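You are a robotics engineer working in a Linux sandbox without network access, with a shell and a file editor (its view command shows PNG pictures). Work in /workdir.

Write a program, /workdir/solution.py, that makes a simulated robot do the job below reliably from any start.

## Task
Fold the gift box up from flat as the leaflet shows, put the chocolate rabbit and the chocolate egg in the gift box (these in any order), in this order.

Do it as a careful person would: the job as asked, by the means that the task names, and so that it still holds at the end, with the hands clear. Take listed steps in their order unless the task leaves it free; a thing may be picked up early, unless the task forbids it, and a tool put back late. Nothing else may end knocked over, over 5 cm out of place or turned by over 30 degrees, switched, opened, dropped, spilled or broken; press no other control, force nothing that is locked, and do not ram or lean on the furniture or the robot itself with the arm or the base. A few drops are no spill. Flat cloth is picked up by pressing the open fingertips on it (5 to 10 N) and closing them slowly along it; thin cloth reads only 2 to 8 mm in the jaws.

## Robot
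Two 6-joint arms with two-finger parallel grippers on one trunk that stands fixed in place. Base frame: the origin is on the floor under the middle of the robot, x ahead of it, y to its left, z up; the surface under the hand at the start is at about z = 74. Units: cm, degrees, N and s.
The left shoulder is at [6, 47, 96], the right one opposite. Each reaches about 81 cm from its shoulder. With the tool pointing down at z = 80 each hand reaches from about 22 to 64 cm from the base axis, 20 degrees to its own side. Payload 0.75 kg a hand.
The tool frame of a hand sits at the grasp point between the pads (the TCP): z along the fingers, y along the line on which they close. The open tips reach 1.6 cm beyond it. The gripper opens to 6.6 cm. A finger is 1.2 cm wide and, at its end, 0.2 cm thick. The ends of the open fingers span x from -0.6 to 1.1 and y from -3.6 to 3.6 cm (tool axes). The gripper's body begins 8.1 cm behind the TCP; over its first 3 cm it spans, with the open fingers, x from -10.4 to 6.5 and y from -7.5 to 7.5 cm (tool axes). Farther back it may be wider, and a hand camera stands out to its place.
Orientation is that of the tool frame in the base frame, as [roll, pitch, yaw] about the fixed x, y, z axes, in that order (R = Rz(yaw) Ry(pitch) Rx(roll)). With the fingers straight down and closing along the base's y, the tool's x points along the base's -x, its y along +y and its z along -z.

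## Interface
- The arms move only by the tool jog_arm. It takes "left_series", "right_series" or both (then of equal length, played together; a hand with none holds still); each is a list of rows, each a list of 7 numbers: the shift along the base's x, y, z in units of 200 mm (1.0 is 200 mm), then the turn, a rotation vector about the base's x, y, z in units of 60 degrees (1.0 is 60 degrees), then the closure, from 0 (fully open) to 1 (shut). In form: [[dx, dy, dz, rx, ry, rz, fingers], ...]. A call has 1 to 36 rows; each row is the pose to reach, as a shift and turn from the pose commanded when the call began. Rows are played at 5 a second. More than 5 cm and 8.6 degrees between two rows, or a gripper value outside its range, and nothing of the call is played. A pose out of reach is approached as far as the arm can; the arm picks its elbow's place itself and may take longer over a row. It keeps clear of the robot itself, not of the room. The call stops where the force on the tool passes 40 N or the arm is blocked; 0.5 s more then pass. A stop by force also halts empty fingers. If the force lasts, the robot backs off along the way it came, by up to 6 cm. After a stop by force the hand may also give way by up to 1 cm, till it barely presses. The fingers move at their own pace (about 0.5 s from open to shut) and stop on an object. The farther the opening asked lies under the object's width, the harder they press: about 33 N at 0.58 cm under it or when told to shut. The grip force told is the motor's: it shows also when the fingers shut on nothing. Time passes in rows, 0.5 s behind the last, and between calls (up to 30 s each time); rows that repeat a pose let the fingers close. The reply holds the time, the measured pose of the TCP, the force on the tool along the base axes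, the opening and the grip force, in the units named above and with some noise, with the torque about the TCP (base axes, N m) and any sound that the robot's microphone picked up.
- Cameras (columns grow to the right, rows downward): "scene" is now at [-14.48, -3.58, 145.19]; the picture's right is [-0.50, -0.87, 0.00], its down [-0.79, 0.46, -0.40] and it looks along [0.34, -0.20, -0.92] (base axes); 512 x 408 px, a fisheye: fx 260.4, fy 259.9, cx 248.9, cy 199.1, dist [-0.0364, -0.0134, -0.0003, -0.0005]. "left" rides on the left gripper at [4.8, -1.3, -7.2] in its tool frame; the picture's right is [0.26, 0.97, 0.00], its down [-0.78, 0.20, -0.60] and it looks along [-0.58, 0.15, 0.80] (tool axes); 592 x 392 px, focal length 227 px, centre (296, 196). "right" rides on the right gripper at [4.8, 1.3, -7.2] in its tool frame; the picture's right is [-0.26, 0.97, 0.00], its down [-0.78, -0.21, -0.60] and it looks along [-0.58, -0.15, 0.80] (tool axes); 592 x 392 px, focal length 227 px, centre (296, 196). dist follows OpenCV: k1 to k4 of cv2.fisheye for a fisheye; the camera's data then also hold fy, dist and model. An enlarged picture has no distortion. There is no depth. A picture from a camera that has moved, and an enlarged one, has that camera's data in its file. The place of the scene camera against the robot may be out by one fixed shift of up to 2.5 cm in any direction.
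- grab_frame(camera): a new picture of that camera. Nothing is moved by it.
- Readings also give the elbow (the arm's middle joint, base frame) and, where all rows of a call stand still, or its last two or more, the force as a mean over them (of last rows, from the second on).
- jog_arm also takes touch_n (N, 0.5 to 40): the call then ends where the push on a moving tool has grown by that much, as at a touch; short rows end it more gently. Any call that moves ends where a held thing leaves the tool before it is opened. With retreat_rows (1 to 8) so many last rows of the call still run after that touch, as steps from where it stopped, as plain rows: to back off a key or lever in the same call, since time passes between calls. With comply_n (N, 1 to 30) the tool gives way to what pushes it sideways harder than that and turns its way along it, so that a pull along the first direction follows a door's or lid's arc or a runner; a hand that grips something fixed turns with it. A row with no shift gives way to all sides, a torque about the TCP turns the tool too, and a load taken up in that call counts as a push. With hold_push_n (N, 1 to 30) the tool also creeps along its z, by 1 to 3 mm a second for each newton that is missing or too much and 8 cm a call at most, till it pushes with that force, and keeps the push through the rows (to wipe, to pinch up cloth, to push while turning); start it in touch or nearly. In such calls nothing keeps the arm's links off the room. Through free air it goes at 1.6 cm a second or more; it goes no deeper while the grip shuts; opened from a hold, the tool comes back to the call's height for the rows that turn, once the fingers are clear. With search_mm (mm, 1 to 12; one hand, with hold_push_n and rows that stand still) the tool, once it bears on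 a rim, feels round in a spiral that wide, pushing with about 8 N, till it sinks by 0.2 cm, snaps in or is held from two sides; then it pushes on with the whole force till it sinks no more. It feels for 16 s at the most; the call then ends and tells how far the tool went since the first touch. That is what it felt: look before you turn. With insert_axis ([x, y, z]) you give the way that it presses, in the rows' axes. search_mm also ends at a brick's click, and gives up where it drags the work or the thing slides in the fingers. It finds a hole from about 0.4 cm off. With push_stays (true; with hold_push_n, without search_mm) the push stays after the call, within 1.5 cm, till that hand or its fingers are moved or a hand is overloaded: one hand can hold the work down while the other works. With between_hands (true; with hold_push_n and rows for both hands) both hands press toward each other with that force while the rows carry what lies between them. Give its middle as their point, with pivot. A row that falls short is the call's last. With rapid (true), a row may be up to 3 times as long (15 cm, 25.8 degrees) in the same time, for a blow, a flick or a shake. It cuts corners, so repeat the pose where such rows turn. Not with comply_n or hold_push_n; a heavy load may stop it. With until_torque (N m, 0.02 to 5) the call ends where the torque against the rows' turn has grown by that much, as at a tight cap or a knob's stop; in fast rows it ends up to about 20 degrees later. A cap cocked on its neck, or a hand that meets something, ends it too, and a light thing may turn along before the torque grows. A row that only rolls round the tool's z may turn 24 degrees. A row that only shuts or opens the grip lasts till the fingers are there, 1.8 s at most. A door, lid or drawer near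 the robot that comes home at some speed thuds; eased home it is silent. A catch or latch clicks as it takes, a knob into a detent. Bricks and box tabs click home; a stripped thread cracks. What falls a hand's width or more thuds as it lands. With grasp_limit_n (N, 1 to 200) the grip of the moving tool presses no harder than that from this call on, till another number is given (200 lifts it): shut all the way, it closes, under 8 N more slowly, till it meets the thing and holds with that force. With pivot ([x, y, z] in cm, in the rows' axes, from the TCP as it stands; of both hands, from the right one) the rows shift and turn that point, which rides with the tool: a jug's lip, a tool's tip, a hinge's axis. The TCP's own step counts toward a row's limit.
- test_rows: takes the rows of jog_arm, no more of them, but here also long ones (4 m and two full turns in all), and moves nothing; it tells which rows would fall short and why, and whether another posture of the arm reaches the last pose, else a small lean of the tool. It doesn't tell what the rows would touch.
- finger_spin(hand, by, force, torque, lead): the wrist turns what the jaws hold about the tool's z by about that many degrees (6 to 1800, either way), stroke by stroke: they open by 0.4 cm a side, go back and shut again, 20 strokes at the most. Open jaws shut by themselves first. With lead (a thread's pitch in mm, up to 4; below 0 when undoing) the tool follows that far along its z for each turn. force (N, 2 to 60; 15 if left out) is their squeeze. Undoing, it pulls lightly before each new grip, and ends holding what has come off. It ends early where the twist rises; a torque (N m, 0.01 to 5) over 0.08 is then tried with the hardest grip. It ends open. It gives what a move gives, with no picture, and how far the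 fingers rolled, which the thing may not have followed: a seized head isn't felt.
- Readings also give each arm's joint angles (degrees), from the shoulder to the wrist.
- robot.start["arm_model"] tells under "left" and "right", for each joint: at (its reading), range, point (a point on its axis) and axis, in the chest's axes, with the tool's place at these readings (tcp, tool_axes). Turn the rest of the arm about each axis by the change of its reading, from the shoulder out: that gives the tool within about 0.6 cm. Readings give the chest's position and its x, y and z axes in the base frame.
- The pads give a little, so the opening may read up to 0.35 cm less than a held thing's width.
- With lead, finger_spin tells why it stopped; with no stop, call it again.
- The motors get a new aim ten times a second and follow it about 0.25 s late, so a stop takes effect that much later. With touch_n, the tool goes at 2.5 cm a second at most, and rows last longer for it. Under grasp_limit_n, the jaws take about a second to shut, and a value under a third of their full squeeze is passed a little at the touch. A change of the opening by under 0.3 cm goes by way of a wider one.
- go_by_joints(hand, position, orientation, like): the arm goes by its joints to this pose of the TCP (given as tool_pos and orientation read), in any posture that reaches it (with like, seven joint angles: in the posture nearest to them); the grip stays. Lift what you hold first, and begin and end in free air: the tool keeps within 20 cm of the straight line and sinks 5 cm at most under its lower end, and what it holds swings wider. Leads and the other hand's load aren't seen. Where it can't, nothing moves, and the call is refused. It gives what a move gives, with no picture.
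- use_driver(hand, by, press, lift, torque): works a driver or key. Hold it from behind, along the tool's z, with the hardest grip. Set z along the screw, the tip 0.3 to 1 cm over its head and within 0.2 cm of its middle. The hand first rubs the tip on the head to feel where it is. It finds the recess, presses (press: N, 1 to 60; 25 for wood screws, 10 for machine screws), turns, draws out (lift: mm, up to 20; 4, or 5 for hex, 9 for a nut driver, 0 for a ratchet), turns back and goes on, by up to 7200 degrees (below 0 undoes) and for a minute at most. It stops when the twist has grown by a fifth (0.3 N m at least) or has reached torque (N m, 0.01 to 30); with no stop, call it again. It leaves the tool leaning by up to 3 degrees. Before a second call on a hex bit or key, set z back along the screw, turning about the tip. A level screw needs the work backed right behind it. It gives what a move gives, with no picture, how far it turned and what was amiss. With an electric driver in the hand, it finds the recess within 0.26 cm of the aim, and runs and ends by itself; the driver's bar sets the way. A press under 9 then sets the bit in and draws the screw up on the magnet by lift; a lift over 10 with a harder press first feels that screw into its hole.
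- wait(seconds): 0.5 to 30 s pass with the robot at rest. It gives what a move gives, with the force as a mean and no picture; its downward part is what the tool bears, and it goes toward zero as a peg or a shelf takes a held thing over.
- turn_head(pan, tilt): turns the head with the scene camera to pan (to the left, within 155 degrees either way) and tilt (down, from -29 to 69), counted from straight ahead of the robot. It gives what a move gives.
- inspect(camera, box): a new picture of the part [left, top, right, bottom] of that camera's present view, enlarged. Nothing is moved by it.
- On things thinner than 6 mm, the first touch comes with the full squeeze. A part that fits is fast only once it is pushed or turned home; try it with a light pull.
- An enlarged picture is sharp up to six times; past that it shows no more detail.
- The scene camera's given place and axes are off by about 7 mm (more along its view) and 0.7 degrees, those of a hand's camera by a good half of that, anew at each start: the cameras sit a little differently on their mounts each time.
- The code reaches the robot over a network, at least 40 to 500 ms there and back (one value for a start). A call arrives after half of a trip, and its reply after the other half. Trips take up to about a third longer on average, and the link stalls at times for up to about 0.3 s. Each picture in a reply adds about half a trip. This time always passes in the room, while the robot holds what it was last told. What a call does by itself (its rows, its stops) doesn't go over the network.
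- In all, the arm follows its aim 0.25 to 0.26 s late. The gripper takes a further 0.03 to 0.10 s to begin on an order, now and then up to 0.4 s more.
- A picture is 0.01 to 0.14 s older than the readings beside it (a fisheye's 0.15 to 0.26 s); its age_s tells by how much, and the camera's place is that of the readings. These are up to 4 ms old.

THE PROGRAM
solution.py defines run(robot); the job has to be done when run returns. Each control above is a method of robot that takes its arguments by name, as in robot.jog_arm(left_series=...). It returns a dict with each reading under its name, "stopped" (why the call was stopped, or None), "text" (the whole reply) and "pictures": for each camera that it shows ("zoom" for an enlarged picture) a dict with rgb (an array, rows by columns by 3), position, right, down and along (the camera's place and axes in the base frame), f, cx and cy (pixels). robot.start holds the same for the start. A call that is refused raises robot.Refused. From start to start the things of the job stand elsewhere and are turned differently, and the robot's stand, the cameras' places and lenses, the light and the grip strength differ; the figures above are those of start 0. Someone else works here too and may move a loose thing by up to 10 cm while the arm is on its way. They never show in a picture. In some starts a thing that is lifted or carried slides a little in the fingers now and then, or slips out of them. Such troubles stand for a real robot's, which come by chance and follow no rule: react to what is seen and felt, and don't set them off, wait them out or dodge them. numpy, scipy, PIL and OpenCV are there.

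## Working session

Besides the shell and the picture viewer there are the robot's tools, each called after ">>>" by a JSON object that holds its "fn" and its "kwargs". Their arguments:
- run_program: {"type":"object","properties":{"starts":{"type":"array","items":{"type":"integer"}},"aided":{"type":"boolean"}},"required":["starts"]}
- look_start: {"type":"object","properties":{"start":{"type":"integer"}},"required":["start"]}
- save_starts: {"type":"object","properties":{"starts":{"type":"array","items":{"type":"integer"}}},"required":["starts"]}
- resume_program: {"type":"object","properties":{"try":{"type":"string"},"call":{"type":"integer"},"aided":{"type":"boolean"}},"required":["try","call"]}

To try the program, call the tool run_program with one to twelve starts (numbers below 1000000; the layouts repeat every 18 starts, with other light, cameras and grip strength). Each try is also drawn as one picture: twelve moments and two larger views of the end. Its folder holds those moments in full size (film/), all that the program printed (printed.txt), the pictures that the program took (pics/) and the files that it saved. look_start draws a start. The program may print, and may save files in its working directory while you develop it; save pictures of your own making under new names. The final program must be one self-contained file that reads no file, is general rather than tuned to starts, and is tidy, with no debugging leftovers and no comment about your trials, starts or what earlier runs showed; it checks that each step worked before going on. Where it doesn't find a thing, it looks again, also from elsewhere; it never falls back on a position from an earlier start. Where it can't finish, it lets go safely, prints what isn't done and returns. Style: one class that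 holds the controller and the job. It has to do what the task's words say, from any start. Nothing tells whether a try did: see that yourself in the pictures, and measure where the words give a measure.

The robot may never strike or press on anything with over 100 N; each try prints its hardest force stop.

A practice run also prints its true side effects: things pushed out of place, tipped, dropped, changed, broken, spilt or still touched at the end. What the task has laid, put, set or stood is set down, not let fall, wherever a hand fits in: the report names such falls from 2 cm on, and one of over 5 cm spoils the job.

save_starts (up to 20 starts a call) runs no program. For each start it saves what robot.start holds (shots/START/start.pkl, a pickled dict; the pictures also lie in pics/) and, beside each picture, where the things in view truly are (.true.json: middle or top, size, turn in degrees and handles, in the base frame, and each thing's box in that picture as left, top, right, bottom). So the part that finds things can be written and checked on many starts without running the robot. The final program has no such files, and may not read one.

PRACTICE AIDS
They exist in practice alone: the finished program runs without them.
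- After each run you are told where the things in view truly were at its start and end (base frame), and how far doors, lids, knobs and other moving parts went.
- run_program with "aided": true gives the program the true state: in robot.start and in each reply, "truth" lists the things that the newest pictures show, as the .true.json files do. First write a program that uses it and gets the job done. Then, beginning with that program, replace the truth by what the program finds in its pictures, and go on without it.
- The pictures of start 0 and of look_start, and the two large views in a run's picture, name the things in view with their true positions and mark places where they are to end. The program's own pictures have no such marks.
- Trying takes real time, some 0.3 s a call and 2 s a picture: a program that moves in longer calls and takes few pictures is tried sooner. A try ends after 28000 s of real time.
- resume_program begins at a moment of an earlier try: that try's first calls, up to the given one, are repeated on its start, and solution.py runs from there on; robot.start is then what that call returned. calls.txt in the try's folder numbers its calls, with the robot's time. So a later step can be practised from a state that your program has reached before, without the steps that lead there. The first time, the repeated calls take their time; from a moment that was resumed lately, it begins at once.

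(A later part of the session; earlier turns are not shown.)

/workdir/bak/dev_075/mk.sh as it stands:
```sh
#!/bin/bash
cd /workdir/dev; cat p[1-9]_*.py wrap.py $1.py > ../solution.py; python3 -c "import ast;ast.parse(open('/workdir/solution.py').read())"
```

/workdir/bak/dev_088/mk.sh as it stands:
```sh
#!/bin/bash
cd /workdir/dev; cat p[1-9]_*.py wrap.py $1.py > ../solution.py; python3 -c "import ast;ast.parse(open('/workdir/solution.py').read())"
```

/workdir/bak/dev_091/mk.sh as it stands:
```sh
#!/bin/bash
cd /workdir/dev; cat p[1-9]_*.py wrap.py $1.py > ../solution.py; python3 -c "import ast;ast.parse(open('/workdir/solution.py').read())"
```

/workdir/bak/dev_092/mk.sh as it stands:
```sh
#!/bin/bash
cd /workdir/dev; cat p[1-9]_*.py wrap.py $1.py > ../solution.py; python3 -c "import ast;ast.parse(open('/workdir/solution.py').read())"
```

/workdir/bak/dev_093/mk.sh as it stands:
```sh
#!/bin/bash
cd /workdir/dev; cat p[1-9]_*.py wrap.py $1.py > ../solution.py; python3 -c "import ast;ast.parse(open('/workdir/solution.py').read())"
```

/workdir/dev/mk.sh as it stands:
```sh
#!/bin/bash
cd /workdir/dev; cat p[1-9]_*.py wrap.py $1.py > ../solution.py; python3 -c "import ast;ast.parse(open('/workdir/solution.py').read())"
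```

```bash
cd /workdir; dev/mk.sh e14
```

```text
(no output)
```

>>> {"fn": "run_program", "kwargs": {"starts": [130,152,153,156,150,1008,145,146,147,149,151,154], "aided": true}}

```text
start 130: the program ran to its end; ended at 1175 s after 643 calls; force stops 0; side effects: none; picture: runs/105_start130/film.png
truly, at the start (base frame, cm): gift box middle [32.4, -12.6, 74.1], turned -84.0 degrees; chocolate rabbit middle [29.6, 19.2, 77.9], turned 104.0 degrees; gift box inside top [32.8, -12.6, 74.3], turned -84.0 degrees; chocolate egg middle [32.9, -35.3, 75.5], turned -23.0 degrees; gift box left back ear middle [39.5, -0.1, 74.1], turned to 0.0 degrees (shut 90.0, open 0.0); gift box left wall top middle [30.8, 1.8, 74.1], turned to 0.0 degrees (shut 90.0, open 0.0); gift box left outer wall middle [31.1, -0.9, 74.1], turned to 0.0 degrees (shut 90.0, open 0.0); gift box left inner wall middle [30.5, 4.5, 74.1], turned to 0.0 degrees (shut 90.0, open 0.0); leaflet middle [57.3, -1.2, 87.3], turned -92.0 degrees; gift box left front ear middle [22.7, -1.9, 74.1], turned to 0.0 degrees (shut 90.0, open 0.0); gift box back wall middle [40.9, -11.7, 74.1], turned to -0.0 degrees (shut 90.0, open 0.0); gift box front wall middle [23.9, -13.6, 74.1], turned to 0.0 degrees (shut 90.0, open 0.0); gift box right inner wall middle [34.3, -29.7, 74.1], turned to 0.0 degrees (shut 90.0, open 0.0); gift box right wall top middle [34.0, -27.0, 74.1], turned to 0.0 degrees (shut 90.0, open 0.0); gift box right back ear middle [42.1, -23.3, 74.1], turned to 0.0 degrees (shut 90.0, open 0.0); gift box right outer wall middle [33.7, -24.3, 74.1], turned to 0.0 degrees (shut 90.0, open 0.0)
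truly, at the end (base frame, cm): gift box middle [35.7, 1.7, 74.1], turned -89.0 degrees; chocolate rabbit middle [35.7, 6.4, 78.2], turned 176.0 degrees; gift box inside top [36.1, 1.7, 74.3], turned -89.0 degrees; chocolate egg middle [36.1, -3.0, 75.8], turned -84.0 degrees; gift box left wall top middle [35.5, 10.7, 79.0], turned to 84.2 degrees (shut 90.0, open 0.0); gift box left outer wall middle [35.5, 11.1, 76.6], turned to 89.4 degrees (shut 90.0, open 0.0); gift box left front ear middle [31.9, 10.6, 76.6], turned to 89.5 degrees (shut 90.0, open 0.0); gift box left inner wall middle [35.5, 10.3, 76.7], turned to 94.9 degrees (shut 90.0, open 0.0); gift box right wall top middle [35.9, -7.3, 79.0], turned to 82.4 degrees (shut 90.0, open 0.0); gift box right outer wall middle [35.9, -7.7, 76.6], turned to 89.4 degrees (shut 90.0, open 0.0); gift box right front ear middle [32.3, -7.4, 76.6], turned to 89.5 degrees (shut 90.0, open 0.0); gift box right inner wall middle [35.9, -6.9, 76.7], turned to 96.7 degrees (shut 90.0, open 0.0)
truly, parts that move: gift box left back ear turns from 90 (shut) to 0 (open) degrees: 0 at the start, -50.6 to 161.8 on the way, 89.5 at the end; gift box left wall top turns from 90 (shut) to 0 (open) degrees: 0 at the start, 0 to 153.4 on the way, 84.2 at the end; gift box left outer wall turns from 90 (shut) to 0 (open) degrees: 0 at the start, -0.1 to 90.5 on the way, 89.4 at the end; gift box left inner wall turns from 90 (shut) to 0 (open) degrees: 0 at the start, -0.6 to 109.8 on the way, 94.9 at the end; gift box left front ear turns from 90 (shut) to 0 (open) degrees: 0 at the start, -22.6 to 165.1 on the way, 89.5 at the end; gift box back wall turns from 90 (shut) to 0 (open) degrees: -0 at the start, -0 to 152.3 on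 the way, 88 at the end; gift box front wall turns from 90 (shut) to 0 (open) degrees: 0 at the start, 0 to 144.1 on the way, 86.3 at the end; gift box right inner wall turns from 90 (shut) to 0 (open) degrees: 0 at the start, -0.1 to 109 on the way, 96.7 at the end
Done: the box is folded and latched, and both chocolates are in it.

start 152: the program ran to its end; ended at 1071 s after 625 calls; force stops 0; side effects: none; picture: runs/105_start152/film.png
truly, at the start (base frame, cm): gift box middle [36.4, -4.1, 74.1], turned 53.0 degrees; chocolate rabbit middle [59.9, 17.3, 77.9], turned -30.0 degrees; gift box inside top [36.1, -3.9, 74.3], turned 53.0 degrees; chocolate egg middle [49.3, -38.0, 75.5], turned -99.0 degrees; gift box left front ear middle [36.1, -18.5, 74.1], turned to 0.0 degrees (shut 90.0, open 0.0); gift box left outer wall middle [29.3, -13.5, 74.1], turned to 0.0 degrees (shut 90.0, open 0.0); gift box left wall top middle [27.7, -15.7, 74.1], turned to 0.0 degrees (shut 90.0, open 0.0); gift box front wall middle [43.2, -9.3, 74.1], turned to 0.0 degrees (shut 90.0, open 0.0); gift box left inner wall middle [26.1, -17.8, 74.1], turned to 0.0 degrees (shut 90.0, open 0.0); boxwood ball middle [39.5, 83.0, 78.6], turned -90.0 degrees; boxwood ball middle [44.7, 83.0, 78.6], turned -90.0 degrees; wooden egg middle [30.3, 80.0, 76.4], turned -90.0 degrees; gift box left back ear middle [22.6, -8.4, 74.1], turned to 0.0 degrees (shut 90.0, open 0.0); boxwood ball middle [49.9, 83.0, 78.6], turned -90.0 degrees; wooden carrot middle [39.5, 89.0, 78.5], turned -90.0 degrees; gift box back wall middle [29.6, 1.0, 74.1], turned to 0.0 degrees (shut 90.0, open 0.0)
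truly, at the end (base frame, cm): gift box middle [36.4, 1.4, 74.1], turned 91.0 degrees; chocolate rabbit middle [36.6, 6.2, 78.2], turned 3.0 degrees; gift box inside top [36.0, 1.3, 74.3], turned 91.0 degrees; chocolate egg middle [36.7, -2.6, 75.8], turned -89.0 degrees; gift box right wall top middle [36.2, 10.4, 79.0], turned to 82.9 degrees (shut 90.0, open 0.0); gift box right outer wall middle [36.2, 10.7, 76.6], turned to 89.4 degrees (shut 90.0, open 0.0); gift box right back ear middle [32.6, 10.3, 76.6], turned to 89.5 degrees (shut 90.0, open 0.0); gift box right inner wall middle [36.2, 10.0, 76.7], turned to 96.2 degrees (shut 90.0, open 0.0); gift box left wall top middle [36.6, -7.7, 79.0], turned to 83.2 degrees (shut 90.0, open 0.0); gift box left outer wall middle [36.6, -8.0, 76.6], turned to 89.4 degrees (shut 90.0, open 0.0); gift box left back ear middle [33.0, -7.7, 76.6], turned to 89.5 degrees (shut 90.0, open 0.0); gift box left inner wall middle [36.6, -7.3, 76.7], turned to 95.9 degrees (shut 90.0, open 0.0)
truly, parts that move: gift box left front ear turns from 90 (shut) to 0 (open) degrees: 0 at the start, -32.4 to 165.3 on the way, 89.5 at the end; gift box left outer wall turns from 90 (shut) to 0 (open) degrees: 0 at the start, -0.1 to 90.5 on the way, 89.4 at the end; gift box left wall top turns from 90 (shut) to 0 (open) degrees: 0 at the start, 0 to 152.1 on the way, 83.2 at the end; gift box front wall turns from 90 (shut) to 0 (open) degrees: 0 at the start, 0 to 147.7 on the way, 86.6 at the end; gift box left inner wall turns from 90 (shut) to 0 (open) degrees: 0 at the start, -0.2 to 108.8 on the way, 95.9 at the end; gift box left back ear turns from 90 (shut) to 0 (open) degrees: 0 at the start, -27.7 to 160.6 on the way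, 89.5 at the end; gift box back wall turns from 90 (shut) to 0 (open) degrees: 0 at the start, 0 to 146 on the way, 86.2 at the end; gift box right back ear turns from 90 (shut) to 0 (open) degrees: 0 at the start, -27.7 to 160.3 on the way, 89.5 at the end
Done: the box is folded and latched, and both chocolates are in it.

start 153: the program ran to its end; ended at 1034 s after 610 calls; force stops 1, the hardest at 40 N; side effects: none; picture: runs/105_start153/film.png
truly, at the start (base frame, cm): gift box middle [39.5, -16.0, 74.1], turned 85.0 degrees; chocolate rabbit middle [39.0, 18.4, 77.9], turned 144.0 degrees; gift box inside top [39.1, -15.9, 74.3], turned 85.0 degrees; chocolate egg middle [59.6, -42.6, 75.5], turned -170.0 degrees; gift box right inner wall middle [41.0, 1.1, 74.1], turned to 0.0 degrees (shut 90.0, open 0.0); gift box right wall top middle [40.7, -1.5, 74.1], turned to 0.0 degrees (shut 90.0, open 0.0); gift box right back ear middle [32.1, -3.6, 74.1], turned to 0.0 degrees (shut 90.0, open 0.0); gift box right outer wall middle [40.5, -4.3, 74.1], turned to 0.0 degrees (shut 90.0, open 0.0); gift box right front ear middle [48.9, -5.1, 74.1], turned to 0.0 degrees (shut 90.0, open 0.0); gift box back wall middle [30.9, -15.2, 74.1], turned to 0.0 degrees (shut 90.0, open 0.0); gift box left inner wall middle [38.0, -33.1, 74.1], turned to 0.0 degrees (shut 90.0, open 0.0); gift box left wall top middle [38.2, -30.4, 74.1], turned to 0.0 degrees (shut 90.0, open 0.0); gift box left front ear middle [46.9, -28.3, 74.1], turned to 0.0 degrees (shut 90.0, open 0.0); gift box front wall middle [48.0, -16.7, 74.1], turned to 0.0 degrees (shut 90.0, open 0.0); gift box left outer wall middle [38.5, -27.7, 74.1], turned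 to 0.0 degrees (shut 90.0, open 0.0); gift box left back ear middle [30.1, -26.9, 74.1], turned to 0.0 degrees (shut 90.0, open 0.0)
truly, at the end (base frame, cm): gift box middle [36.2, 1.6, 74.1], turned 91.0 degrees; chocolate rabbit middle [35.9, 5.0, 78.2], turned -177.0 degrees; gift box inside top [35.8, 1.6, 74.3], turned 91.0 degrees; chocolate egg middle [36.4, -1.5, 75.8], turned -86.0 degrees; gift box right wall top middle [36.1, 10.7, 79.0], turned to 83.6 degrees (shut 90.0, open 0.0); gift box right outer wall middle [36.1, 11.0, 76.6], turned to 89.4 degrees (shut 90.0, open 0.0); gift box right back ear middle [32.5, 10.6, 76.6], turned to 89.5 degrees (shut 90.0, open 0.0); gift box right inner wall middle [36.1, 10.3, 76.7], turned to 95.5 degrees (shut 90.0, open 0.0); gift box left wall top middle [36.3, -7.4, 79.0], turned to 83.5 degrees (shut 90.0, open 0.0); gift box left outer wall middle [36.3, -7.7, 76.6], turned to 89.4 degrees (shut 90.0, open 0.0); gift box left back ear middle [32.6, -7.4, 76.6], turned to 89.5 degrees (shut 90.0, open 0.0); gift box left inner wall middle [36.3, -7.0, 76.7], turned to 95.6 degrees (shut 90.0, open 0.0)
truly, parts that move: gift box right inner wall turns from 90 (shut) to 0 (open) degrees: 0 at the start, -1.3 to 108.9 on the way, 95.5 at the end; gift box right wall top turns from 90 (shut) to 0 (open) degrees: 0 at the start, 0 to 154.2 on the way, 83.6 at the end; gift box right back ear turns from 90 (shut) to 0 (open) degrees: 0 at the start, -19.7 to 160.5 on the way, 89.5 at the end; gift box right outer wall turns from 90 (shut) to 0 (open) degrees: 0 at the start, -0.1 to 90.6 on the way, 89.4 at the end; gift box right front ear turns from 90 (shut) to 0 (open) degrees: 0 at the start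, -33.6 to 166.6 on the way, 89.5 at the end; gift box back wall turns from 90 (shut) to 0 (open) degrees: 0 at the start, 0 to 143.1 on the way, 86.1 at the end; gift box left inner wall turns from 90 (shut) to 0 (open) degrees: 0 at the start, -3.3 to 109.4 on the way, 95.6 at the end; gift box left wall top turns from 90 (shut) to 0 (open) degrees: 0 at the start, 0 to 150.2 on the way, 83.5 at the end
trying again: stopped in row 2 (left hand): the force on the tool passed its limit at 40 N (the readings are from after the stop); the commanded pose is now the measured one
Done: the box is folded and latched, and both chocolates are in it.

start 156: the program ran to its end; ended at 1086 s after 642 calls; force stops 0; side effects: none; picture: runs/105_start156/film.png
truly, at the start (base frame, cm): gift box middle [31.0, -7.8, 74.1], turned 45.0 degrees; chocolate rabbit middle [37.8, 23.1, 77.9], turned -14.0 degrees; gift box inside top [30.8, -7.6, 74.3], turned 45.0 degrees; chocolate egg middle [22.0, -33.0, 75.5], turned -137.0 degrees; gift box right back ear middle [33.4, 6.4, 74.1], turned to 0.0 degrees (shut 90.0, open 0.0); gift box right wall top middle [41.3, 2.4, 74.1], turned to 0.0 degrees (shut 90.0, open 0.0); gift box right outer wall middle [39.4, 0.5, 74.1], turned to 0.0 degrees (shut 90.0, open 0.0); gift box right inner wall middle [43.2, 4.3, 74.1], turned to 0.0 degrees (shut 90.0, open 0.0); gift box back wall middle [25.0, -1.8, 74.1], turned to 0.0 degrees (shut 90.0, open 0.0); leaflet middle [58.1, 6.2, 87.3], turned -82.0 degrees; gift box right front ear middle [45.3, -5.6, 74.1], turned to 0.0 degrees (shut 90.0, open 0.0); gift box left front ear middle [28.7, -22.1, 74.1], turned to 0.0 degrees (shut 90.0, open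 0.0); gift box front wall middle [37.1, -13.9, 74.1], turned to 0.0 degrees (shut 90.0, open 0.0); gift box left outer wall middle [22.7, -16.1, 74.1], turned to 0.0 degrees (shut 90.0, open 0.0); glue stick middle [66.8, -53.5, 78.8], turned -70.0 degrees
truly, at the end (base frame, cm): gift box middle [36.6, 1.7, 74.1], turned 87.0 degrees; chocolate rabbit middle [37.0, 5.8, 78.2], turned -5.0 degrees; gift box inside top [36.2, 1.7, 74.3], turned 87.0 degrees; chocolate egg middle [36.2, -1.9, 75.8], turned -93.0 degrees; gift box right wall top middle [37.1, 10.7, 79.0], turned to 81.6 degrees (shut 90.0, open 0.0); gift box right back ear middle [33.6, 10.9, 76.6], turned to 89.5 degrees (shut 90.0, open 0.0); gift box right outer wall middle [37.2, 11.0, 76.6], turned to 89.4 degrees (shut 90.0, open 0.0); gift box right inner wall middle [37.1, 10.3, 76.7], turned to 97.4 degrees (shut 90.0, open 0.0); gift box left wall top middle [36.1, -7.3, 79.0], turned to 82.4 degrees (shut 90.0, open 0.0); gift box left outer wall middle [36.1, -7.6, 76.6], turned to 89.4 degrees (shut 90.0, open 0.0); gift box left back ear middle [32.5, -7.1, 76.6], turned to 89.5 degrees (shut 90.0, open 0.0); gift box left inner wall middle [36.1, -6.9, 76.7], turned to 96.7 degrees (shut 90.0, open 0.0); glue stick middle [66.8, -53.5, 78.8], turned -70.0 degrees
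truly, parts that move: gift box right back ear turns from 90 (shut) to 0 (open) degrees: 0 at the start, -32.6 to 163.6 on the way, 89.5 at the end; gift box right wall top turns from 90 (shut) to 0 (open) degrees: 0 at the start, 0 to 157.3 on the way, 81.6 at the end; gift box right outer wall turns from 90 (shut) to 0 (open) degrees: 0 at the start, -0.1 to 90.9 on the way, 89.4 at the end; gift box right inner wall turns from 90 (shut) to 0 (open) degrees: 0 at the start, 0 to 108.5 on the way, 97.4 at the end; gift box back wall turns from 90 (shut) to 0 (open) degrees: 0 at the start, 0 to 147.7 on the way, 86.7 at the end; gift box right front ear turns from 90 (shut) to 0 (open) degrees: 0 at the start, -38.8 to 166.3 on the way, 89.5 at the end; gift box left front ear turns from 90 (shut) to 0 (open) degrees: 0 at the start, -38.8 to 164.6 on the way, 89.5 at the end; gift box front wall turns from 90 (shut) to 0 (open) degrees: 0 at the start, 0 to 149.2 on the way, 87.3 at the end
Done: the box is folded and latched, and both chocolates are in it.

start 150: the program ran to its end; ended at 1188 s after 620 calls; force stops 0; side effects: none; picture: runs/105_start150/film.png
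truly, at the start (base frame, cm): gift box middle [45.7, -3.2, 74.1], turned -76.0 degrees; chocolate rabbit middle [53.3, 25.8, 77.9], turned 38.0 degrees; gift box inside top [46.1, -3.1, 74.3], turned -76.0 degrees; chocolate egg middle [43.3, -30.4, 75.5], turned -151.0 degrees; gift box right front ear middle [40.3, -16.5, 74.1], turned to 0.0 degrees (shut 90.0, open 0.0); gift box right wall top middle [49.2, -17.2, 74.1], turned to 0.0 degrees (shut 90.0, open 0.0); gift box right outer wall middle [48.5, -14.6, 74.1], turned to 0.0 degrees (shut 90.0, open 0.0); gift box right inner wall middle [49.8, -19.8, 74.1], turned to 0.0 degrees (shut 90.0, open 0.0); gift box front wall middle [37.4, -5.2, 74.1], turned to 0.0 degrees (shut 90.0, open 0.0); gift box left front ear middle [34.8, 6.2, 74.1], turned to 0.0 degrees (shut 90.0, open 0.0); gift box left inner wall middle [41.7, 13.5, 74.1], turned to 0.0 degrees (shut 90.0, open 0.0); gift box left wall top middle [42.3, 10.9, 74.1], turned to 0.0 degrees (shut 90.0, open 0.0); gift box left outer wall middle [42.9, 8.2, 74.1], turned to 0.0 degrees (shut 90.0, open 0.0); gift box right back ear middle [56.7, -12.5, 74.1], turned to 0.0 degrees (shut 90.0, open 0.0); gift box left back ear middle [51.2, 10.2, 74.1], turned to 0.0 degrees (shut 90.0, open 0.0); gift box back wall middle [54.1, -1.1, 74.1], turned to -0.0 degrees (shut 90.0, open 0.0)
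truly, at the end (base frame, cm): gift box middle [36.5, 2.0, 74.1], turned -88.0 degrees; chocolate rabbit middle [35.9, 5.9, 78.2], turned -3.0 degrees; gift box inside top [36.9, 2.0, 74.3], turned -88.0 degrees; chocolate egg middle [36.5, -2.0, 75.8], turned -86.0 degrees; gift box left wall top middle [36.2, 11.0, 79.0], turned to 84.2 degrees (shut 90.0, open 0.0); gift box left outer wall middle [36.2, 11.3, 76.6], turned to 89.4 degrees (shut 90.0, open 0.0); gift box left front ear middle [32.6, 10.8, 76.6], turned to 89.5 degrees (shut 90.0, open 0.0); gift box left inner wall middle [36.2, 10.6, 76.7], turned to 94.9 degrees (shut 90.0, open 0.0); gift box right wall top middle [36.9, -7.1, 79.0], turned to 81.6 degrees (shut 90.0, open 0.0); gift box right front ear middle [33.3, -7.2, 76.6], turned to 89.5 degrees (shut 90.0, open 0.0); gift box right outer wall middle [36.9, -7.4, 76.6], turned to 89.4 degrees (shut 90.0, open 0.0); gift box right inner wall middle [36.8, -6.7, 76.7], turned to 97.5 degrees (shut 90.0, open 0.0)
truly, parts that move: gift box right front ear turns from 90 (shut) to 0 (open) degrees: 0 at the start, -24.4 to 165.4 on the way, 89.5 at the end; gift box right wall top turns from 90 (shut) to 0 (open) degrees: 0 at the start, 0 to 155.8 on the way, 81.6 at the end; gift box right outer wall turns from 90 (shut) to 0 (open) degrees: 0 at the start, -0.1 to 90.6 on the way, 89.4 at the end; gift box right inner wall turns from 90 (shut) to 0 (open) degrees: 0 at the start, -1.4 to 108.5 on the way, 97.5 at the end; gift box front wall turns from 90 (shut) to 0 (open) degrees: 0 at the start, 0 to 144.8 on the way, 86.5 at the end; gift box left front ear turns from 90 (shut) to 0 (open) degrees: 0 at the start, -24.4 to 164.4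 on the way, 89.5 at the end; gift box left inner wall turns from 90 (shut) to 0 (open) degrees: 0 at the start, -0.5 to 108.8 on the way, 94.9 at the end; gift box left wall top turns from 90 (shut) to 0 (open) degrees: 0 at the start, 0 to 155.1 on the way, 84.2 at the end
Done: the box is folded and latched, and both chocolates are in it.

start 1008: the program ran to its end; ended at 1050 s after 615 calls; force stops 0; side effects: none; picture: runs/105_start1008/film.png
truly, at the start (base frame, cm): gift box middle [39.7, -4.0, 74.1], turned -96.0 degrees; chocolate rabbit middle [58.6, 19.6, 77.9], turned 77.0 degrees; gift box inside top [40.1, -4.1, 74.3], turned -96.0 degrees; chocolate egg middle [34.7, -43.0, 75.5], turned 110.0 degrees; gift box right inner wall middle [37.8, -21.1, 74.1], turned to 0.0 degrees (shut 90.0, open 0.0); gift box right wall top middle [38.1, -18.4, 74.1], turned to 0.0 degrees (shut 90.0, open 0.0); gift box right outer wall middle [38.4, -15.7, 74.1], turned to 0.0 degrees (shut 90.0, open 0.0); gift box right back ear middle [46.8, -16.5, 74.1], turned to 0.0 degrees (shut 90.0, open 0.0); gift box right front ear middle [30.0, -14.8, 74.1], turned to 0.0 degrees (shut 90.0, open 0.0); boxwood ball middle [39.5, 88.0, 78.6], turned -90.0 degrees; boxwood ball middle [44.7, 88.0, 78.6], turned -90.0 degrees; gift box back wall middle [48.2, -4.9, 74.1], turned to -0.0 degrees (shut 90.0, open 0.0); gift box front wall middle [31.1, -3.1, 74.1], turned to 0.0 degrees (shut 90.0, open 0.0); wooden egg middle [30.3, 85.0, 76.4], turned -90.0 degrees; boxwood ball middle [49.9, 88.0, 78.6], turned -90.0 degrees; leaflet middle [69.3, -11.6, 87.3], turned -99.0 degrees
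truly, at the end (base frame, cm): gift box middle [35.7, 1.4, 74.1], turned -91.0 degrees; chocolate rabbit middle [35.7, 5.2, 78.2], turned -5.0 degrees; gift box inside top [36.1, 1.4, 74.3], turned -91.0 degrees; chocolate egg middle [35.7, -3.1, 75.8], turned 91.0 degrees; gift box left wall top middle [35.8, 10.4, 79.0], turned to 83.5 degrees (shut 90.0, open 0.0); gift box left outer wall middle [35.8, 10.8, 76.6], turned to 89.4 degrees (shut 90.0, open 0.0); gift box left front ear middle [32.2, 10.5, 76.6], turned to 89.5 degrees (shut 90.0, open 0.0); gift box left inner wall middle [35.8, 10.0, 76.7], turned to 95.6 degrees (shut 90.0, open 0.0); gift box right wall top middle [35.5, -7.6, 79.0], turned to 84.1 degrees (shut 90.0, open 0.0); gift box right outer wall middle [35.5, -8.0, 76.6], turned to 89.4 degrees (shut 90.0, open 0.0); gift box right front ear middle [31.9, -7.6, 76.6], turned to 89.5 degrees (shut 90.0, open 0.0); gift box right inner wall middle [35.5, -7.2, 76.7], turned to 95.0 degrees (shut 90.0, open 0.0)
truly, parts that move: gift box right inner wall turns from 90 (shut) to 0 (open) degrees: 0 at the start, -0.6 to 109.1 on the way, 95 at the end; gift box right wall top turns from 90 (shut) to 0 (open) degrees: 0 at the start, 0 to 155.6 on the way, 84.1 at the end; gift box right outer wall turns from 90 (shut) to 0 (open) degrees: 0 at the start, -0.1 to 90.5 on the way, 89.4 at the end; gift box right back ear turns from 90 (shut) to 0 (open) degrees: 0 at the start, -39.8 to 162.5 on the way, 89.5 at the end; gift box right front ear turns from 90 (shut) to 0 (open) degrees: 0 at the start, -27.9 to 163.3 on the way, 89.5 at the end; gift box back wall turns from 90 (shut) to 0 (open) degrees: -0 at the start, -0 to 149.5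 on the way, 86.4 at the end; gift box front wall turns from 90 (shut) to 0 (open) degrees: 0 at the start, 0 to 146.1 on the way, 86.5 at the end; gift box left inner wall turns from 90 (shut) to 0 (open) degrees: 0 at the start, -0.6 to 109.5 on the way, 95.6 at the end
Done: the box is folded and latched, and both chocolates are in it.

start 145: the program ran to its end; ended at 1001 s after 603 calls; force stops 0; side effects: none; picture: runs/105_start145/film.png
truly, at the start (base frame, cm): gift box middle [39.6, 1.8, 74.1], turned 60.0 degrees; chocolate rabbit middle [37.4, 25.4, 77.9], turned 37.0 degrees; gift box inside top [39.2, 2.0, 74.3], turned 60.0 degrees; chocolate egg middle [33.3, -31.7, 75.5], turned 71.0 degrees; gift box right back ear middle [38.2, 16.1, 74.1], turned to 0.0 degrees (shut 90.0, open 0.0); gift box right wall top middle [46.9, 14.3, 74.1], turned to 0.0 degrees (shut 90.0, open 0.0); gift box right outer wall middle [45.5, 12.0, 74.1], turned to 0.0 degrees (shut 90.0, open 0.0); gift box right inner wall middle [48.2, 16.7, 74.1], turned to 0.0 degrees (shut 90.0, open 0.0); gift box back wall middle [32.2, 6.1, 74.1], turned to 0.0 degrees (shut 90.0, open 0.0); gift box left inner wall middle [31.0, -13.0, 74.1], turned to 0.0 degrees (shut 90.0, open 0.0); gift box left wall top middle [32.3, -10.7, 74.1], turned to 0.0 degrees (shut 90.0, open 0.0); gift box left outer wall middle [33.7, -8.4, 74.1], turned to 0.0 degrees (shut 90.0, open 0.0); gift box left front ear middle [41.0, -12.5, 74.1], turned to 0.0 degrees (shut 90.0, open 0.0); gift box right front ear middle [52.7, 7.7, 74.1], turned to 0.0 degrees (shut 90.0, open 0.0); gift box left back ear middle [26.4, -4.1, 74.1], turned to 0.0 degrees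 (shut 90.0, open 0.0); gift box front wall middle [47.0, -2.5, 74.1], turned to 0.0 degrees (shut 90.0, open 0.0)
truly, at the end (base frame, cm): gift box middle [36.8, 1.0, 74.1], turned 88.0 degrees; chocolate rabbit middle [37.1, 5.2, 78.2], turned -1.0 degrees; gift box inside top [36.4, 1.1, 74.3], turned 88.0 degrees; chocolate egg middle [36.3, -2.4, 75.8], turned 87.0 degrees; gift box right wall top middle [37.2, 10.1, 79.0], turned to 89.4 degrees (shut 90.0, open 0.0); gift box left wall top middle [36.4, -8.0, 79.0], turned to 81.9 degrees (shut 90.0, open 0.0); gift box right back ear middle [33.6, 10.2, 76.6], turned to 89.5 degrees (shut 90.0, open 0.0); gift box right outer wall middle [37.2, 10.4, 76.6], turned to 89.4 degrees (shut 90.0, open 0.0); gift box right inner wall middle [37.2, 9.7, 76.6], turned to 89.7 degrees (shut 90.0, open 0.0); gift box left outer wall middle [36.4, -8.3, 76.6], turned to 89.4 degrees (shut 90.0, open 0.0); gift box left back ear middle [32.8, -7.8, 76.6], turned to 89.5 degrees (shut 90.0, open 0.0); gift box left inner wall middle [36.5, -7.6, 76.7], turned to 97.1 degrees (shut 90.0, open 0.0)
truly, parts that move: gift box right back ear turns from 90 (shut) to 0 (open) degrees: 0 at the start, -26.2 to 160 on the way, 89.5 at the end; gift box right wall top turns from 90 (shut) to 0 (open) degrees: 0 at the start, 0 to 152.4 on the way, 89.4 at the end; gift box right outer wall turns from 90 (shut) to 0 (open) degrees: 0 at the start, -0.1 to 90.5 on the way, 89.4 at the end; gift box right inner wall turns from 90 (shut) to 0 (open) degrees: 0 at the start, -0.6 to 108 on the way, 89.7 at the end; gift box back wall turns from 90 (shut) to 0 (open) degrees: 0 at the start, 0 to 145.5 on the way, 86.3 at the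 end; gift box left inner wall turns from 90 (shut) to 0 (open) degrees: 0 at the start, -0.8 to 111.8 on the way, 97.1 at the end; gift box left wall top turns from 90 (shut) to 0 (open) degrees: 0 at the start, 0 to 155.2 on the way, 81.9 at the end; gift box left outer wall turns from 90 (shut) to 0 (open) degrees: 0 at the start, -0.1 to 90.5 on the way, 89.4 at the end
Done: the box is folded and latched, and both chocolates are in it.

start 146: the program ran to its end; ended at 1005 s after 600 calls; force stops 0; side effects: none; picture: runs/105_start146/film.png
truly, at the start (base frame, cm): gift box middle [33.8, 4.1, 74.1], turned 114.0 degrees; chocolate rabbit middle [46.3, 24.8, 77.9], turned -32.0 degrees; gift box inside top [33.4, 4.0, 74.3], turned 114.0 degrees; chocolate egg middle [31.7, -37.2, 75.5], turned -152.0 degrees; gift box right front ear middle [36.7, 18.3, 74.1], turned to 0.0 degrees (shut 90.0, open 0.0); gift box right wall top middle [27.9, 17.4, 74.1], turned to 0.0 degrees (shut 90.0, open 0.0); gift box right outer wall middle [29.0, 14.9, 74.1], turned to 0.0 degrees (shut 90.0, open 0.0); gift box right inner wall middle [26.8, 19.8, 74.1], turned to 0.0 degrees (shut 90.0, open 0.0); gift box front wall middle [41.6, 7.7, 74.1], turned to 0.0 degrees (shut 90.0, open 0.0); gift box left back ear middle [30.9, -10.0, 74.1], turned to 0.0 degrees (shut 90.0, open 0.0); gift box left wall top middle [39.7, -9.1, 74.1], turned to 0.0 degrees (shut 90.0, open 0.0); gift box left inner wall middle [40.8, -11.5, 74.1], turned to 0.0 degrees (shut 90.0, open 0.0); gift box left outer wall middle [38.6, -6.6, 74.1], turned to 0.0 degrees (shut 90.0, open 0.0); gift box right back ear middle [21.3, 11.3, 74.1], turned to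 0.0 degrees (shut 90.0, open 0.0); gift box back wall middle [26.0, 0.6, 74.1], turned to 0.0 degrees (shut 90.0, open 0.0); gift box left front ear middle [46.3, -3.1, 74.1], turned to 0.0 degrees (shut 90.0, open 0.0)
truly, at the end (base frame, cm): gift box middle [36.6, 1.0, 74.1], turned 89.0 degrees; chocolate rabbit middle [37.1, 6.3, 78.2], turned 0.0 degrees; gift box inside top [36.2, 1.0, 74.3], turned 89.0 degrees; chocolate egg middle [36.4, -2.3, 75.8], turned -89.0 degrees; gift box right wall top middle [36.8, 10.0, 79.0], turned to 84.2 degrees (shut 90.0, open 0.0); gift box left wall top middle [36.4, -8.0, 79.0], turned to 83.0 degrees (shut 90.0, open 0.0); gift box right outer wall middle [36.8, 10.4, 76.6], turned to 89.4 degrees (shut 90.0, open 0.0); gift box right inner wall middle [36.8, 9.7, 76.7], turned to 94.9 degrees (shut 90.0, open 0.0); gift box left outer wall middle [36.4, -8.3, 76.6], turned to 89.4 degrees (shut 90.0, open 0.0); gift box left inner wall middle [36.4, -7.6, 76.7], turned to 96.1 degrees (shut 90.0, open 0.0)
truly, parts that move: gift box right front ear turns from 90 (shut) to 0 (open) degrees: 0 at the start, -48 to 166.8 on the way, 89.5 at the end; gift box right wall top turns from 90 (shut) to 0 (open) degrees: 0 at the start, 0 to 151.3 on the way, 84.2 at the end; gift box right outer wall turns from 90 (shut) to 0 (open) degrees: 0 at the start, -0.1 to 90.7 on the way, 89.4 at the end; gift box right inner wall turns from 90 (shut) to 0 (open) degrees: 0 at the start, 0 to 110.1 on the way, 94.9 at the end; gift box front wall turns from 90 (shut) to 0 (open) degrees: 0 at the start, 0 to 151.6 on the way, 87.1 at the end; gift box left back ear turns from 90 (shut) to 0 (open) degrees: 0 at the start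, -43 to 160.2 on the way, 89.5 at the end; gift box left wall top turns from 90 (shut) to 0 (open) degrees: 0 at the start, 0 to 158.1 on the way, 83 at the end; gift box left inner wall turns from 90 (shut) to 0 (open) degrees: 0 at the start, -5 to 107.5 on the way, 96.1 at the end
Done: the box is folded and latched, and both chocolates are in it.

start 147: the program ran to its end; ended at 1105 s after 619 calls; force stops 0; side effects: none; picture: runs/105_start147/film.png
truly, at the start (base frame, cm): gift box middle [45.9, 3.8, 74.1], turned -70.0 degrees; chocolate rabbit middle [54.0, 38.2, 77.9], turned -67.0 degrees; gift box inside top [46.2, 3.9, 74.3], turned -70.0 degrees; chocolate egg middle [36.2, -21.5, 75.5], turned -137.0 degrees; gift box right front ear middle [42.0, -10.1, 74.1], turned to 0.0 degrees (shut 90.0, open 0.0); gift box left inner wall middle [39.9, 19.9, 74.1], turned to 0.0 degrees (shut 90.0, open 0.0); gift box left wall top middle [40.9, 17.4, 74.1], turned to 0.0 degrees (shut 90.0, open 0.0); gift box left outer wall middle [41.8, 14.8, 74.1], turned to 0.0 degrees (shut 90.0, open 0.0); gift box left front ear middle [33.9, 11.8, 74.1], turned to 0.0 degrees (shut 90.0, open 0.0); gift box right wall top middle [50.9, -9.8, 74.1], turned to 0.0 degrees (shut 90.0, open 0.0); gift box right inner wall middle [51.8, -12.3, 74.1], turned to 0.0 degrees (shut 90.0, open 0.0); gift box right outer wall middle [49.9, -7.2, 74.1], turned to 0.0 degrees (shut 90.0, open 0.0); gift box left back ear middle [49.7, 17.7, 74.1], turned to 0.0 degrees (shut 90.0, open 0.0); gift box front wall middle [37.8, 0.8, 74.1], turned to 0.0 degrees (shut 90.0, open 0.0); gift box right back ear middle [57.8, -4.3, 74.1], turned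 to 0.0 degrees (shut 90.0, open 0.0); gift box back wall middle [53.9, 6.8, 74.1], turned to 0.0 degrees (shut 90.0, open 0.0)
truly, at the end (base frame, cm): gift box middle [36.6, 1.5, 74.1], turned -90.0 degrees; chocolate rabbit middle [36.1, 5.9, 78.2], turned 0.0 degrees; gift box inside top [37.0, 1.5, 74.3], turned -90.0 degrees; chocolate egg middle [36.8, -2.6, 75.8], turned -90.0 degrees; gift box left wall top middle [36.6, 10.6, 79.0], turned to 85.0 degrees (shut 90.0, open 0.0); gift box left outer wall middle [36.6, 10.9, 76.6], turned to 89.4 degrees (shut 90.0, open 0.0); gift box left front ear middle [33.0, 10.6, 76.6], turned to 89.5 degrees (shut 90.0, open 0.0); gift box left inner wall middle [36.6, 10.2, 76.7], turned to 94.1 degrees (shut 90.0, open 0.0); gift box right wall top middle [36.5, -7.5, 79.0], turned to 81.4 degrees (shut 90.0, open 0.0); gift box right outer wall middle [36.5, -7.8, 76.6], turned to 89.4 degrees (shut 90.0, open 0.0); gift box right front ear middle [32.9, -7.5, 76.6], turned to 89.5 degrees (shut 90.0, open 0.0); gift box right inner wall middle [36.5, -7.1, 76.7], turned to 97.7 degrees (shut 90.0, open 0.0)
truly, parts that move: gift box right front ear turns from 90 (shut) to 0 (open) degrees: 0 at the start, -24.8 to 161.9 on the way, 89.5 at the end; gift box left inner wall turns from 90 (shut) to 0 (open) degrees: 0 at the start, -2.3 to 109 on the way, 94.1 at the end; gift box left wall top turns from 90 (shut) to 0 (open) degrees: 0 at the start, 0 to 152.5 on the way, 85 at the end; gift box left outer wall turns from 90 (shut) to 0 (open) degrees: 0 at the start, -0.1 to 90.5 on the way, 89.4 at the end; gift box left front ear turns from 90 (shut) to 0 (open) degrees: 0 at the start, -24.8 to 164.1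 on the way, 89.5 at the end; gift box right wall top turns from 90 (shut) to 0 (open) degrees: 0 at the start, 0 to 153.7 on the way, 81.4 at the end; gift box right inner wall turns from 90 (shut) to 0 (open) degrees: 0 at the start, 0 to 109.8 on the way, 97.7 at the end; gift box right outer wall turns from 90 (shut) to 0 (open) degrees: 0 at the start, -0.1 to 90.8 on the way, 89.4 at the end
Done: the box is folded and latched, and both chocolates are in it.

start 149: the program ran to its end; ended at 1248 s after 688 calls; force stops 0; side effects: none; picture: runs/105_start149/film.png
truly, at the start (base frame, cm): gift box middle [41.2, -9.0, 74.1], turned 87.0 degrees; chocolate rabbit middle [46.2, 23.3, 77.9], turned 114.0 degrees; gift box inside top [40.8, -9.0, 74.3], turned 87.0 degrees; chocolate egg middle [31.0, -27.6, 75.5], turned 93.0 degrees; gift box right back ear middle [33.4, 3.2, 74.1], turned to 0.0 degrees (shut 90.0, open 0.0); gift box right inner wall middle [42.1, 8.2, 74.1], turned to 0.0 degrees (shut 90.0, open 0.0); gift box right wall top middle [41.9, 5.5, 74.1], turned to 0.0 degrees (shut 90.0, open 0.0); gift box right outer wall middle [41.8, 2.8, 74.1], turned to 0.0 degrees (shut 90.0, open 0.0); gift box right front ear middle [50.2, 2.2, 74.1], turned to 0.0 degrees (shut 90.0, open 0.0); gift box back wall middle [32.6, -8.5, 74.1], turned to 0.0 degrees (shut 90.0, open 0.0); gift box left back ear middle [32.1, -20.2, 74.1], turned to 0.0 degrees (shut 90.0, open 0.0); gift box front wall middle [49.7, -9.4, 74.1], turned to 0.0 degrees (shut 90.0, open 0.0); gift box left outer wall middle [40.5, -20.7, 74.1], turned to 0.0 degrees (shut 90.0, open 0.0); gift box left wall top middle [40.4, -23.4, 74.1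], turned to 0.0 degrees (shut 90.0, open 0.0); gift box left inner wall middle [40.2, -26.1, 74.1], turned to 0.0 degrees (shut 90.0, open 0.0); gift box left front ear middle [48.9, -21.1, 74.1], turned to 0.0 degrees (shut 90.0, open 0.0)
truly, at the end (base frame, cm): gift box middle [37.1, 1.3, 74.1], turned 90.0 degrees; chocolate rabbit middle [36.4, 4.8, 78.2], turned 174.0 degrees; gift box inside top [36.7, 1.3, 74.3], turned 90.0 degrees; chocolate egg middle [37.2, -3.3, 75.8], turned 92.0 degrees; gift box right wall top middle [37.0, 10.3, 79.0], turned to 87.3 degrees (shut 90.0, open 0.0); gift box right outer wall middle [37.0, 10.6, 76.6], turned to 89.4 degrees (shut 90.0, open 0.0); gift box right back ear middle [33.5, 10.3, 76.6], turned to 89.5 degrees (shut 90.0, open 0.0); gift box right inner wall middle [37.0, 9.9, 76.6], turned to 91.9 degrees (shut 90.0, open 0.0); gift box left wall top middle [37.1, -7.8, 79.0], turned to 82.8 degrees (shut 90.0, open 0.0); gift box left outer wall middle [37.1, -8.1, 76.6], turned to 89.4 degrees (shut 90.0, open 0.0); gift box left back ear middle [33.5, -7.8, 76.6], turned to 89.5 degrees (shut 90.0, open 0.0); gift box left inner wall middle [37.1, -7.4, 76.7], turned to 96.3 degrees (shut 90.0, open 0.0)
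truly, parts that move: gift box right back ear turns from 90 (shut) to 0 (open) degrees: 0 at the start, -29.4 to 160.4 on the way, 89.5 at the end; gift box right inner wall turns from 90 (shut) to 0 (open) degrees: 0 at the start, -3.8 to 108.8 on the way, 91.9 at the end; gift box right wall top turns from 90 (shut) to 0 (open) degrees: 0 at the start, 0 to 154.6 on the way, 87.3 at the end; gift box right outer wall turns from 90 (shut) to 0 (open) degrees: 0 at the start, -0.1 to 90.5 on the way, 89.4 at the end; gift box right front ear turns from 90 (shut) to 0 (open) degrees: 0 at the start, -23.3 to 165.4 on the way, 89.5 at the end; gift box back wall turns from 90 (shut) to 0 (open) degrees: 0 at the start, 0 to 147 on the way, 87 at the end; gift box left back ear turns from 90 (shut) to 0 (open) degrees: 0 at the start, -29.4 to 161.3 on the way, 89.5 at the end; gift box front wall turns from 90 (shut) to 0 (open) degrees: 0 at the start, 0 to 144.4 on the way, 86.4 at the end
Done: the box is folded and latched, and both chocolates are in it.

start 151: the program ran to its end; ended at 969 s after 602 calls; force stops 0; side effects: none; picture: runs/105_start151/film.png
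truly, at the start (base frame, cm): gift box middle [37.8, 1.4, 74.1], turned -105.0 degrees; chocolate rabbit middle [35.1, 25.2, 77.9], turned 94.0 degrees; gift box inside top [38.2, 1.3, 74.3], turned -105.0 degrees; chocolate egg middle [36.0, -30.3, 75.5], turned -23.0 degrees; gift box left front ear middle [32.8, 14.9, 74.1], turned to 0.0 degrees (shut 90.0, open 0.0); gift box left outer wall middle [40.9, 12.7, 74.1], turned to 0.0 degrees (shut 90.0, open 0.0); gift box left wall top middle [41.7, 15.4, 74.1], turned to 0.0 degrees (shut 90.0, open 0.0); gift box left inner wall middle [42.4, 18.0, 74.1], turned to 0.0 degrees (shut 90.0, open 0.0); gift box front wall middle [29.6, 3.7, 74.1], turned to 0.0 degrees (shut 90.0, open 0.0); gift box left back ear middle [49.0, 10.4, 74.1], turned to 0.0 degrees (shut 90.0, open 0.0); gift box right inner wall middle [33.3, -15.1, 74.1], turned to 0.0 degrees (shut 90.0, open 0.0); gift box right wall top middle [34.0, -12.6, 74.1], turned to 0.0 degrees (shut 90.0, open 0.0); gift box right outer wall middle [34.7, -9.9, 74.1], turned to 0.0 degrees (shut 90.0, open 0.0); gift box back wall middle [46.1, -0.9, 74.1], turned to -0.0 degrees (shut 90.0, open 0.0); gift box right front ear middle [26.6, -7.6, 74.1], turned to 0.0 degrees (shut 90.0, open 0.0); gift box right back ear middle [42.8, -12.1, 74.1], turned to 0.0 degrees (shut 90.0, open 0.0)
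truly, at the end (base frame, cm): gift box middle [35.4, 1.5, 74.1], turned -91.0 degrees; chocolate rabbit middle [35.7, 5.8, 78.2], turned 172.0 degrees; gift box inside top [35.8, 1.5, 74.3], turned -91.0 degrees; chocolate egg middle [35.5, -3.5, 75.8], turned -89.0 degrees; gift box left wall top middle [35.6, 10.5, 79.0], turned to 82.4 degrees (shut 90.0, open 0.0); gift box left outer wall middle [35.6, 10.9, 76.6], turned to 89.4 degrees (shut 90.0, open 0.0); gift box left front ear middle [32.0, 10.6, 76.6], turned to 89.5 degrees (shut 90.0, open 0.0); gift box left inner wall middle [35.6, 10.1, 76.7], turned to 96.7 degrees (shut 90.0, open 0.0); gift box right wall top middle [35.2, -7.5, 79.0], turned to 83.6 degrees (shut 90.0, open 0.0); gift box right outer wall middle [35.2, -7.8, 76.6], turned to 89.4 degrees (shut 90.0, open 0.0); gift box right front ear middle [31.6, -7.4, 76.6], turned to 89.5 degrees (shut 90.0, open 0.0); gift box right inner wall middle [35.2, -7.1, 76.7], turned to 95.5 degrees (shut 90.0, open 0.0)
truly, parts that move: gift box left front ear turns from 90 (shut) to 0 (open) degrees: 0 at the start, -23.5 to 163.5 on the way, 89.5 at the end; gift box left outer wall turns from 90 (shut) to 0 (open) degrees: 0 at the start, -0.1 to 90.9 on the way, 89.4 at the end; gift box left wall top turns from 90 (shut) to 0 (open) degrees: 0 at the start, 0 to 151.9 on the way, 82.4 at the end; gift box left inner wall turns from 90 (shut) to 0 (open) degrees: 0 at the start, 0 to 109.2 on the way, 96.7 at the end; gift box front wall turns from 90 (shut) to 0 (open) degrees: 0 at the start, 0 to 144.5 on the way, 86.2 at the end; gift box left back ear turns from 90 (shut) to 0 (open) degrees: 0 at the start, -57.1 to 167.7 on the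 way, 89.5 at the end; gift box right inner wall turns from 90 (shut) to 0 (open) degrees: 0 at the start, -1.1 to 109.1 on the way, 95.5 at the end; gift box right wall top turns from 90 (shut) to 0 (open) degrees: 0 at the start, 0 to 147.8 on the way, 83.6 at the end
Done: the box is folded and latched, and both chocolates are in it.

start 154: the program ran to its end; ended at 1224 s after 642 calls; force stops 0; side effects: none; picture: runs/105_start154/film.png
truly, at the start (base frame, cm): gift box middle [38.2, -5.5, 74.1], turned -82.0 degrees; chocolate rabbit middle [43.1, 25.9, 77.9], turned 82.0 degrees; gift box inside top [38.5, -5.5, 74.3], turned -82.0 degrees; chocolate egg middle [37.1, -33.2, 75.5], turned 15.0 degrees; gift box left wall top middle [36.2, 8.8, 74.1], turned to 0.0 degrees (shut 90.0, open 0.0); gift box left inner wall middle [35.8, 11.5, 74.1], turned to 0.0 degrees (shut 90.0, open 0.0); gift box left outer wall middle [36.6, 6.1, 74.1], turned to 0.0 degrees (shut 90.0, open 0.0); gift box left front ear middle [28.2, 4.9, 74.1], turned to 0.0 degrees (shut 90.0, open 0.0); gift box right outer wall middle [39.7, -17.2, 74.1], turned to 0.0 degrees (shut 90.0, open 0.0); gift box right wall top middle [40.1, -19.9, 74.1], turned to 0.0 degrees (shut 90.0, open 0.0); gift box right inner wall middle [40.5, -22.5, 74.1], turned to 0.0 degrees (shut 90.0, open 0.0); gift box right front ear middle [31.4, -18.2, 74.1], turned to 0.0 degrees (shut 90.0, open 0.0); gift box left back ear middle [44.9, 7.2, 74.1], turned to 0.0 degrees (shut 90.0, open 0.0); gift box right back ear middle [48.1, -16.0, 74.1], turned to 0.0 degrees (shut 90.0, open 0.0); gift box front wall middle [29.7, -6.7, 74.1], turned to 0.0 degrees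 (shut 90.0, open 0.0); gift box back wall middle [46.6, -4.4, 74.1], turned to 0.0 degrees (shut 90.0, open 0.0)
truly, at the end (base frame, cm): gift box middle [36.3, 0.7, 74.1], turned -90.0 degrees; chocolate rabbit middle [36.4, 4.4, 78.2], turned -12.0 degrees; gift box inside top [36.7, 0.7, 74.3], turned -90.0 degrees; chocolate egg middle [35.9, -3.1, 75.8], turned 90.0 degrees; gift box left wall top middle [36.3, 9.7, 79.0], turned to 84.3 degrees (shut 90.0, open 0.0); gift box right wall top middle [36.2, -8.3, 79.0], turned to 84.6 degrees (shut 90.0, open 0.0); gift box left outer wall middle [36.3, 10.0, 76.6], turned to 89.4 degrees (shut 90.0, open 0.0); gift box left front ear middle [32.7, 9.7, 76.6], turned to 89.5 degrees (shut 90.0, open 0.0); gift box left inner wall middle [36.3, 9.3, 76.7], turned to 94.8 degrees (shut 90.0, open 0.0); gift box right outer wall middle [36.2, -8.7, 76.6], turned to 89.4 degrees (shut 90.0, open 0.0); gift box right front ear middle [32.6, -8.3, 76.6], turned to 89.5 degrees (shut 90.0, open 0.0); gift box right inner wall middle [36.2, -8.0, 76.7], turned to 94.5 degrees (shut 90.0, open 0.0)
truly, parts that move: gift box left wall top turns from 90 (shut) to 0 (open) degrees: 0 at the start, 0 to 148.9 on the way, 84.3 at the end; gift box left inner wall turns from 90 (shut) to 0 (open) degrees: 0 at the start, -1.3 to 109 on the way, 94.8 at the end; gift box left outer wall turns from 90 (shut) to 0 (open) degrees: 0 at the start, -0.1 to 90.6 on the way, 89.4 at the end; gift box left front ear turns from 90 (shut) to 0 (open) degrees: 0 at the start, -24.1 to 164.2 on the way, 89.5 at the end; gift box right outer wall turns from 90 (shut) to 0 (open) degrees: 0 at the start, -0.1 to 90.6 on the way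, 89.4 at the end; gift box right wall top turns from 90 (shut) to 0 (open) degrees: 0 at the start, 0 to 157.3 on the way, 84.6 at the end; gift box right inner wall turns from 90 (shut) to 0 (open) degrees: 0 at the start, -1.3 to 107.5 on the way, 94.5 at the end; gift box right front ear turns from 90 (shut) to 0 (open) degrees: 0 at the start, -24.1 to 163.2 on the way, 89.5 at the end
trying again: stopped in row 10 (right hand): the held thing left the tool; the commanded pose is now the measured one
Done: the box is folded and latched, and both chocolates are in it.
```

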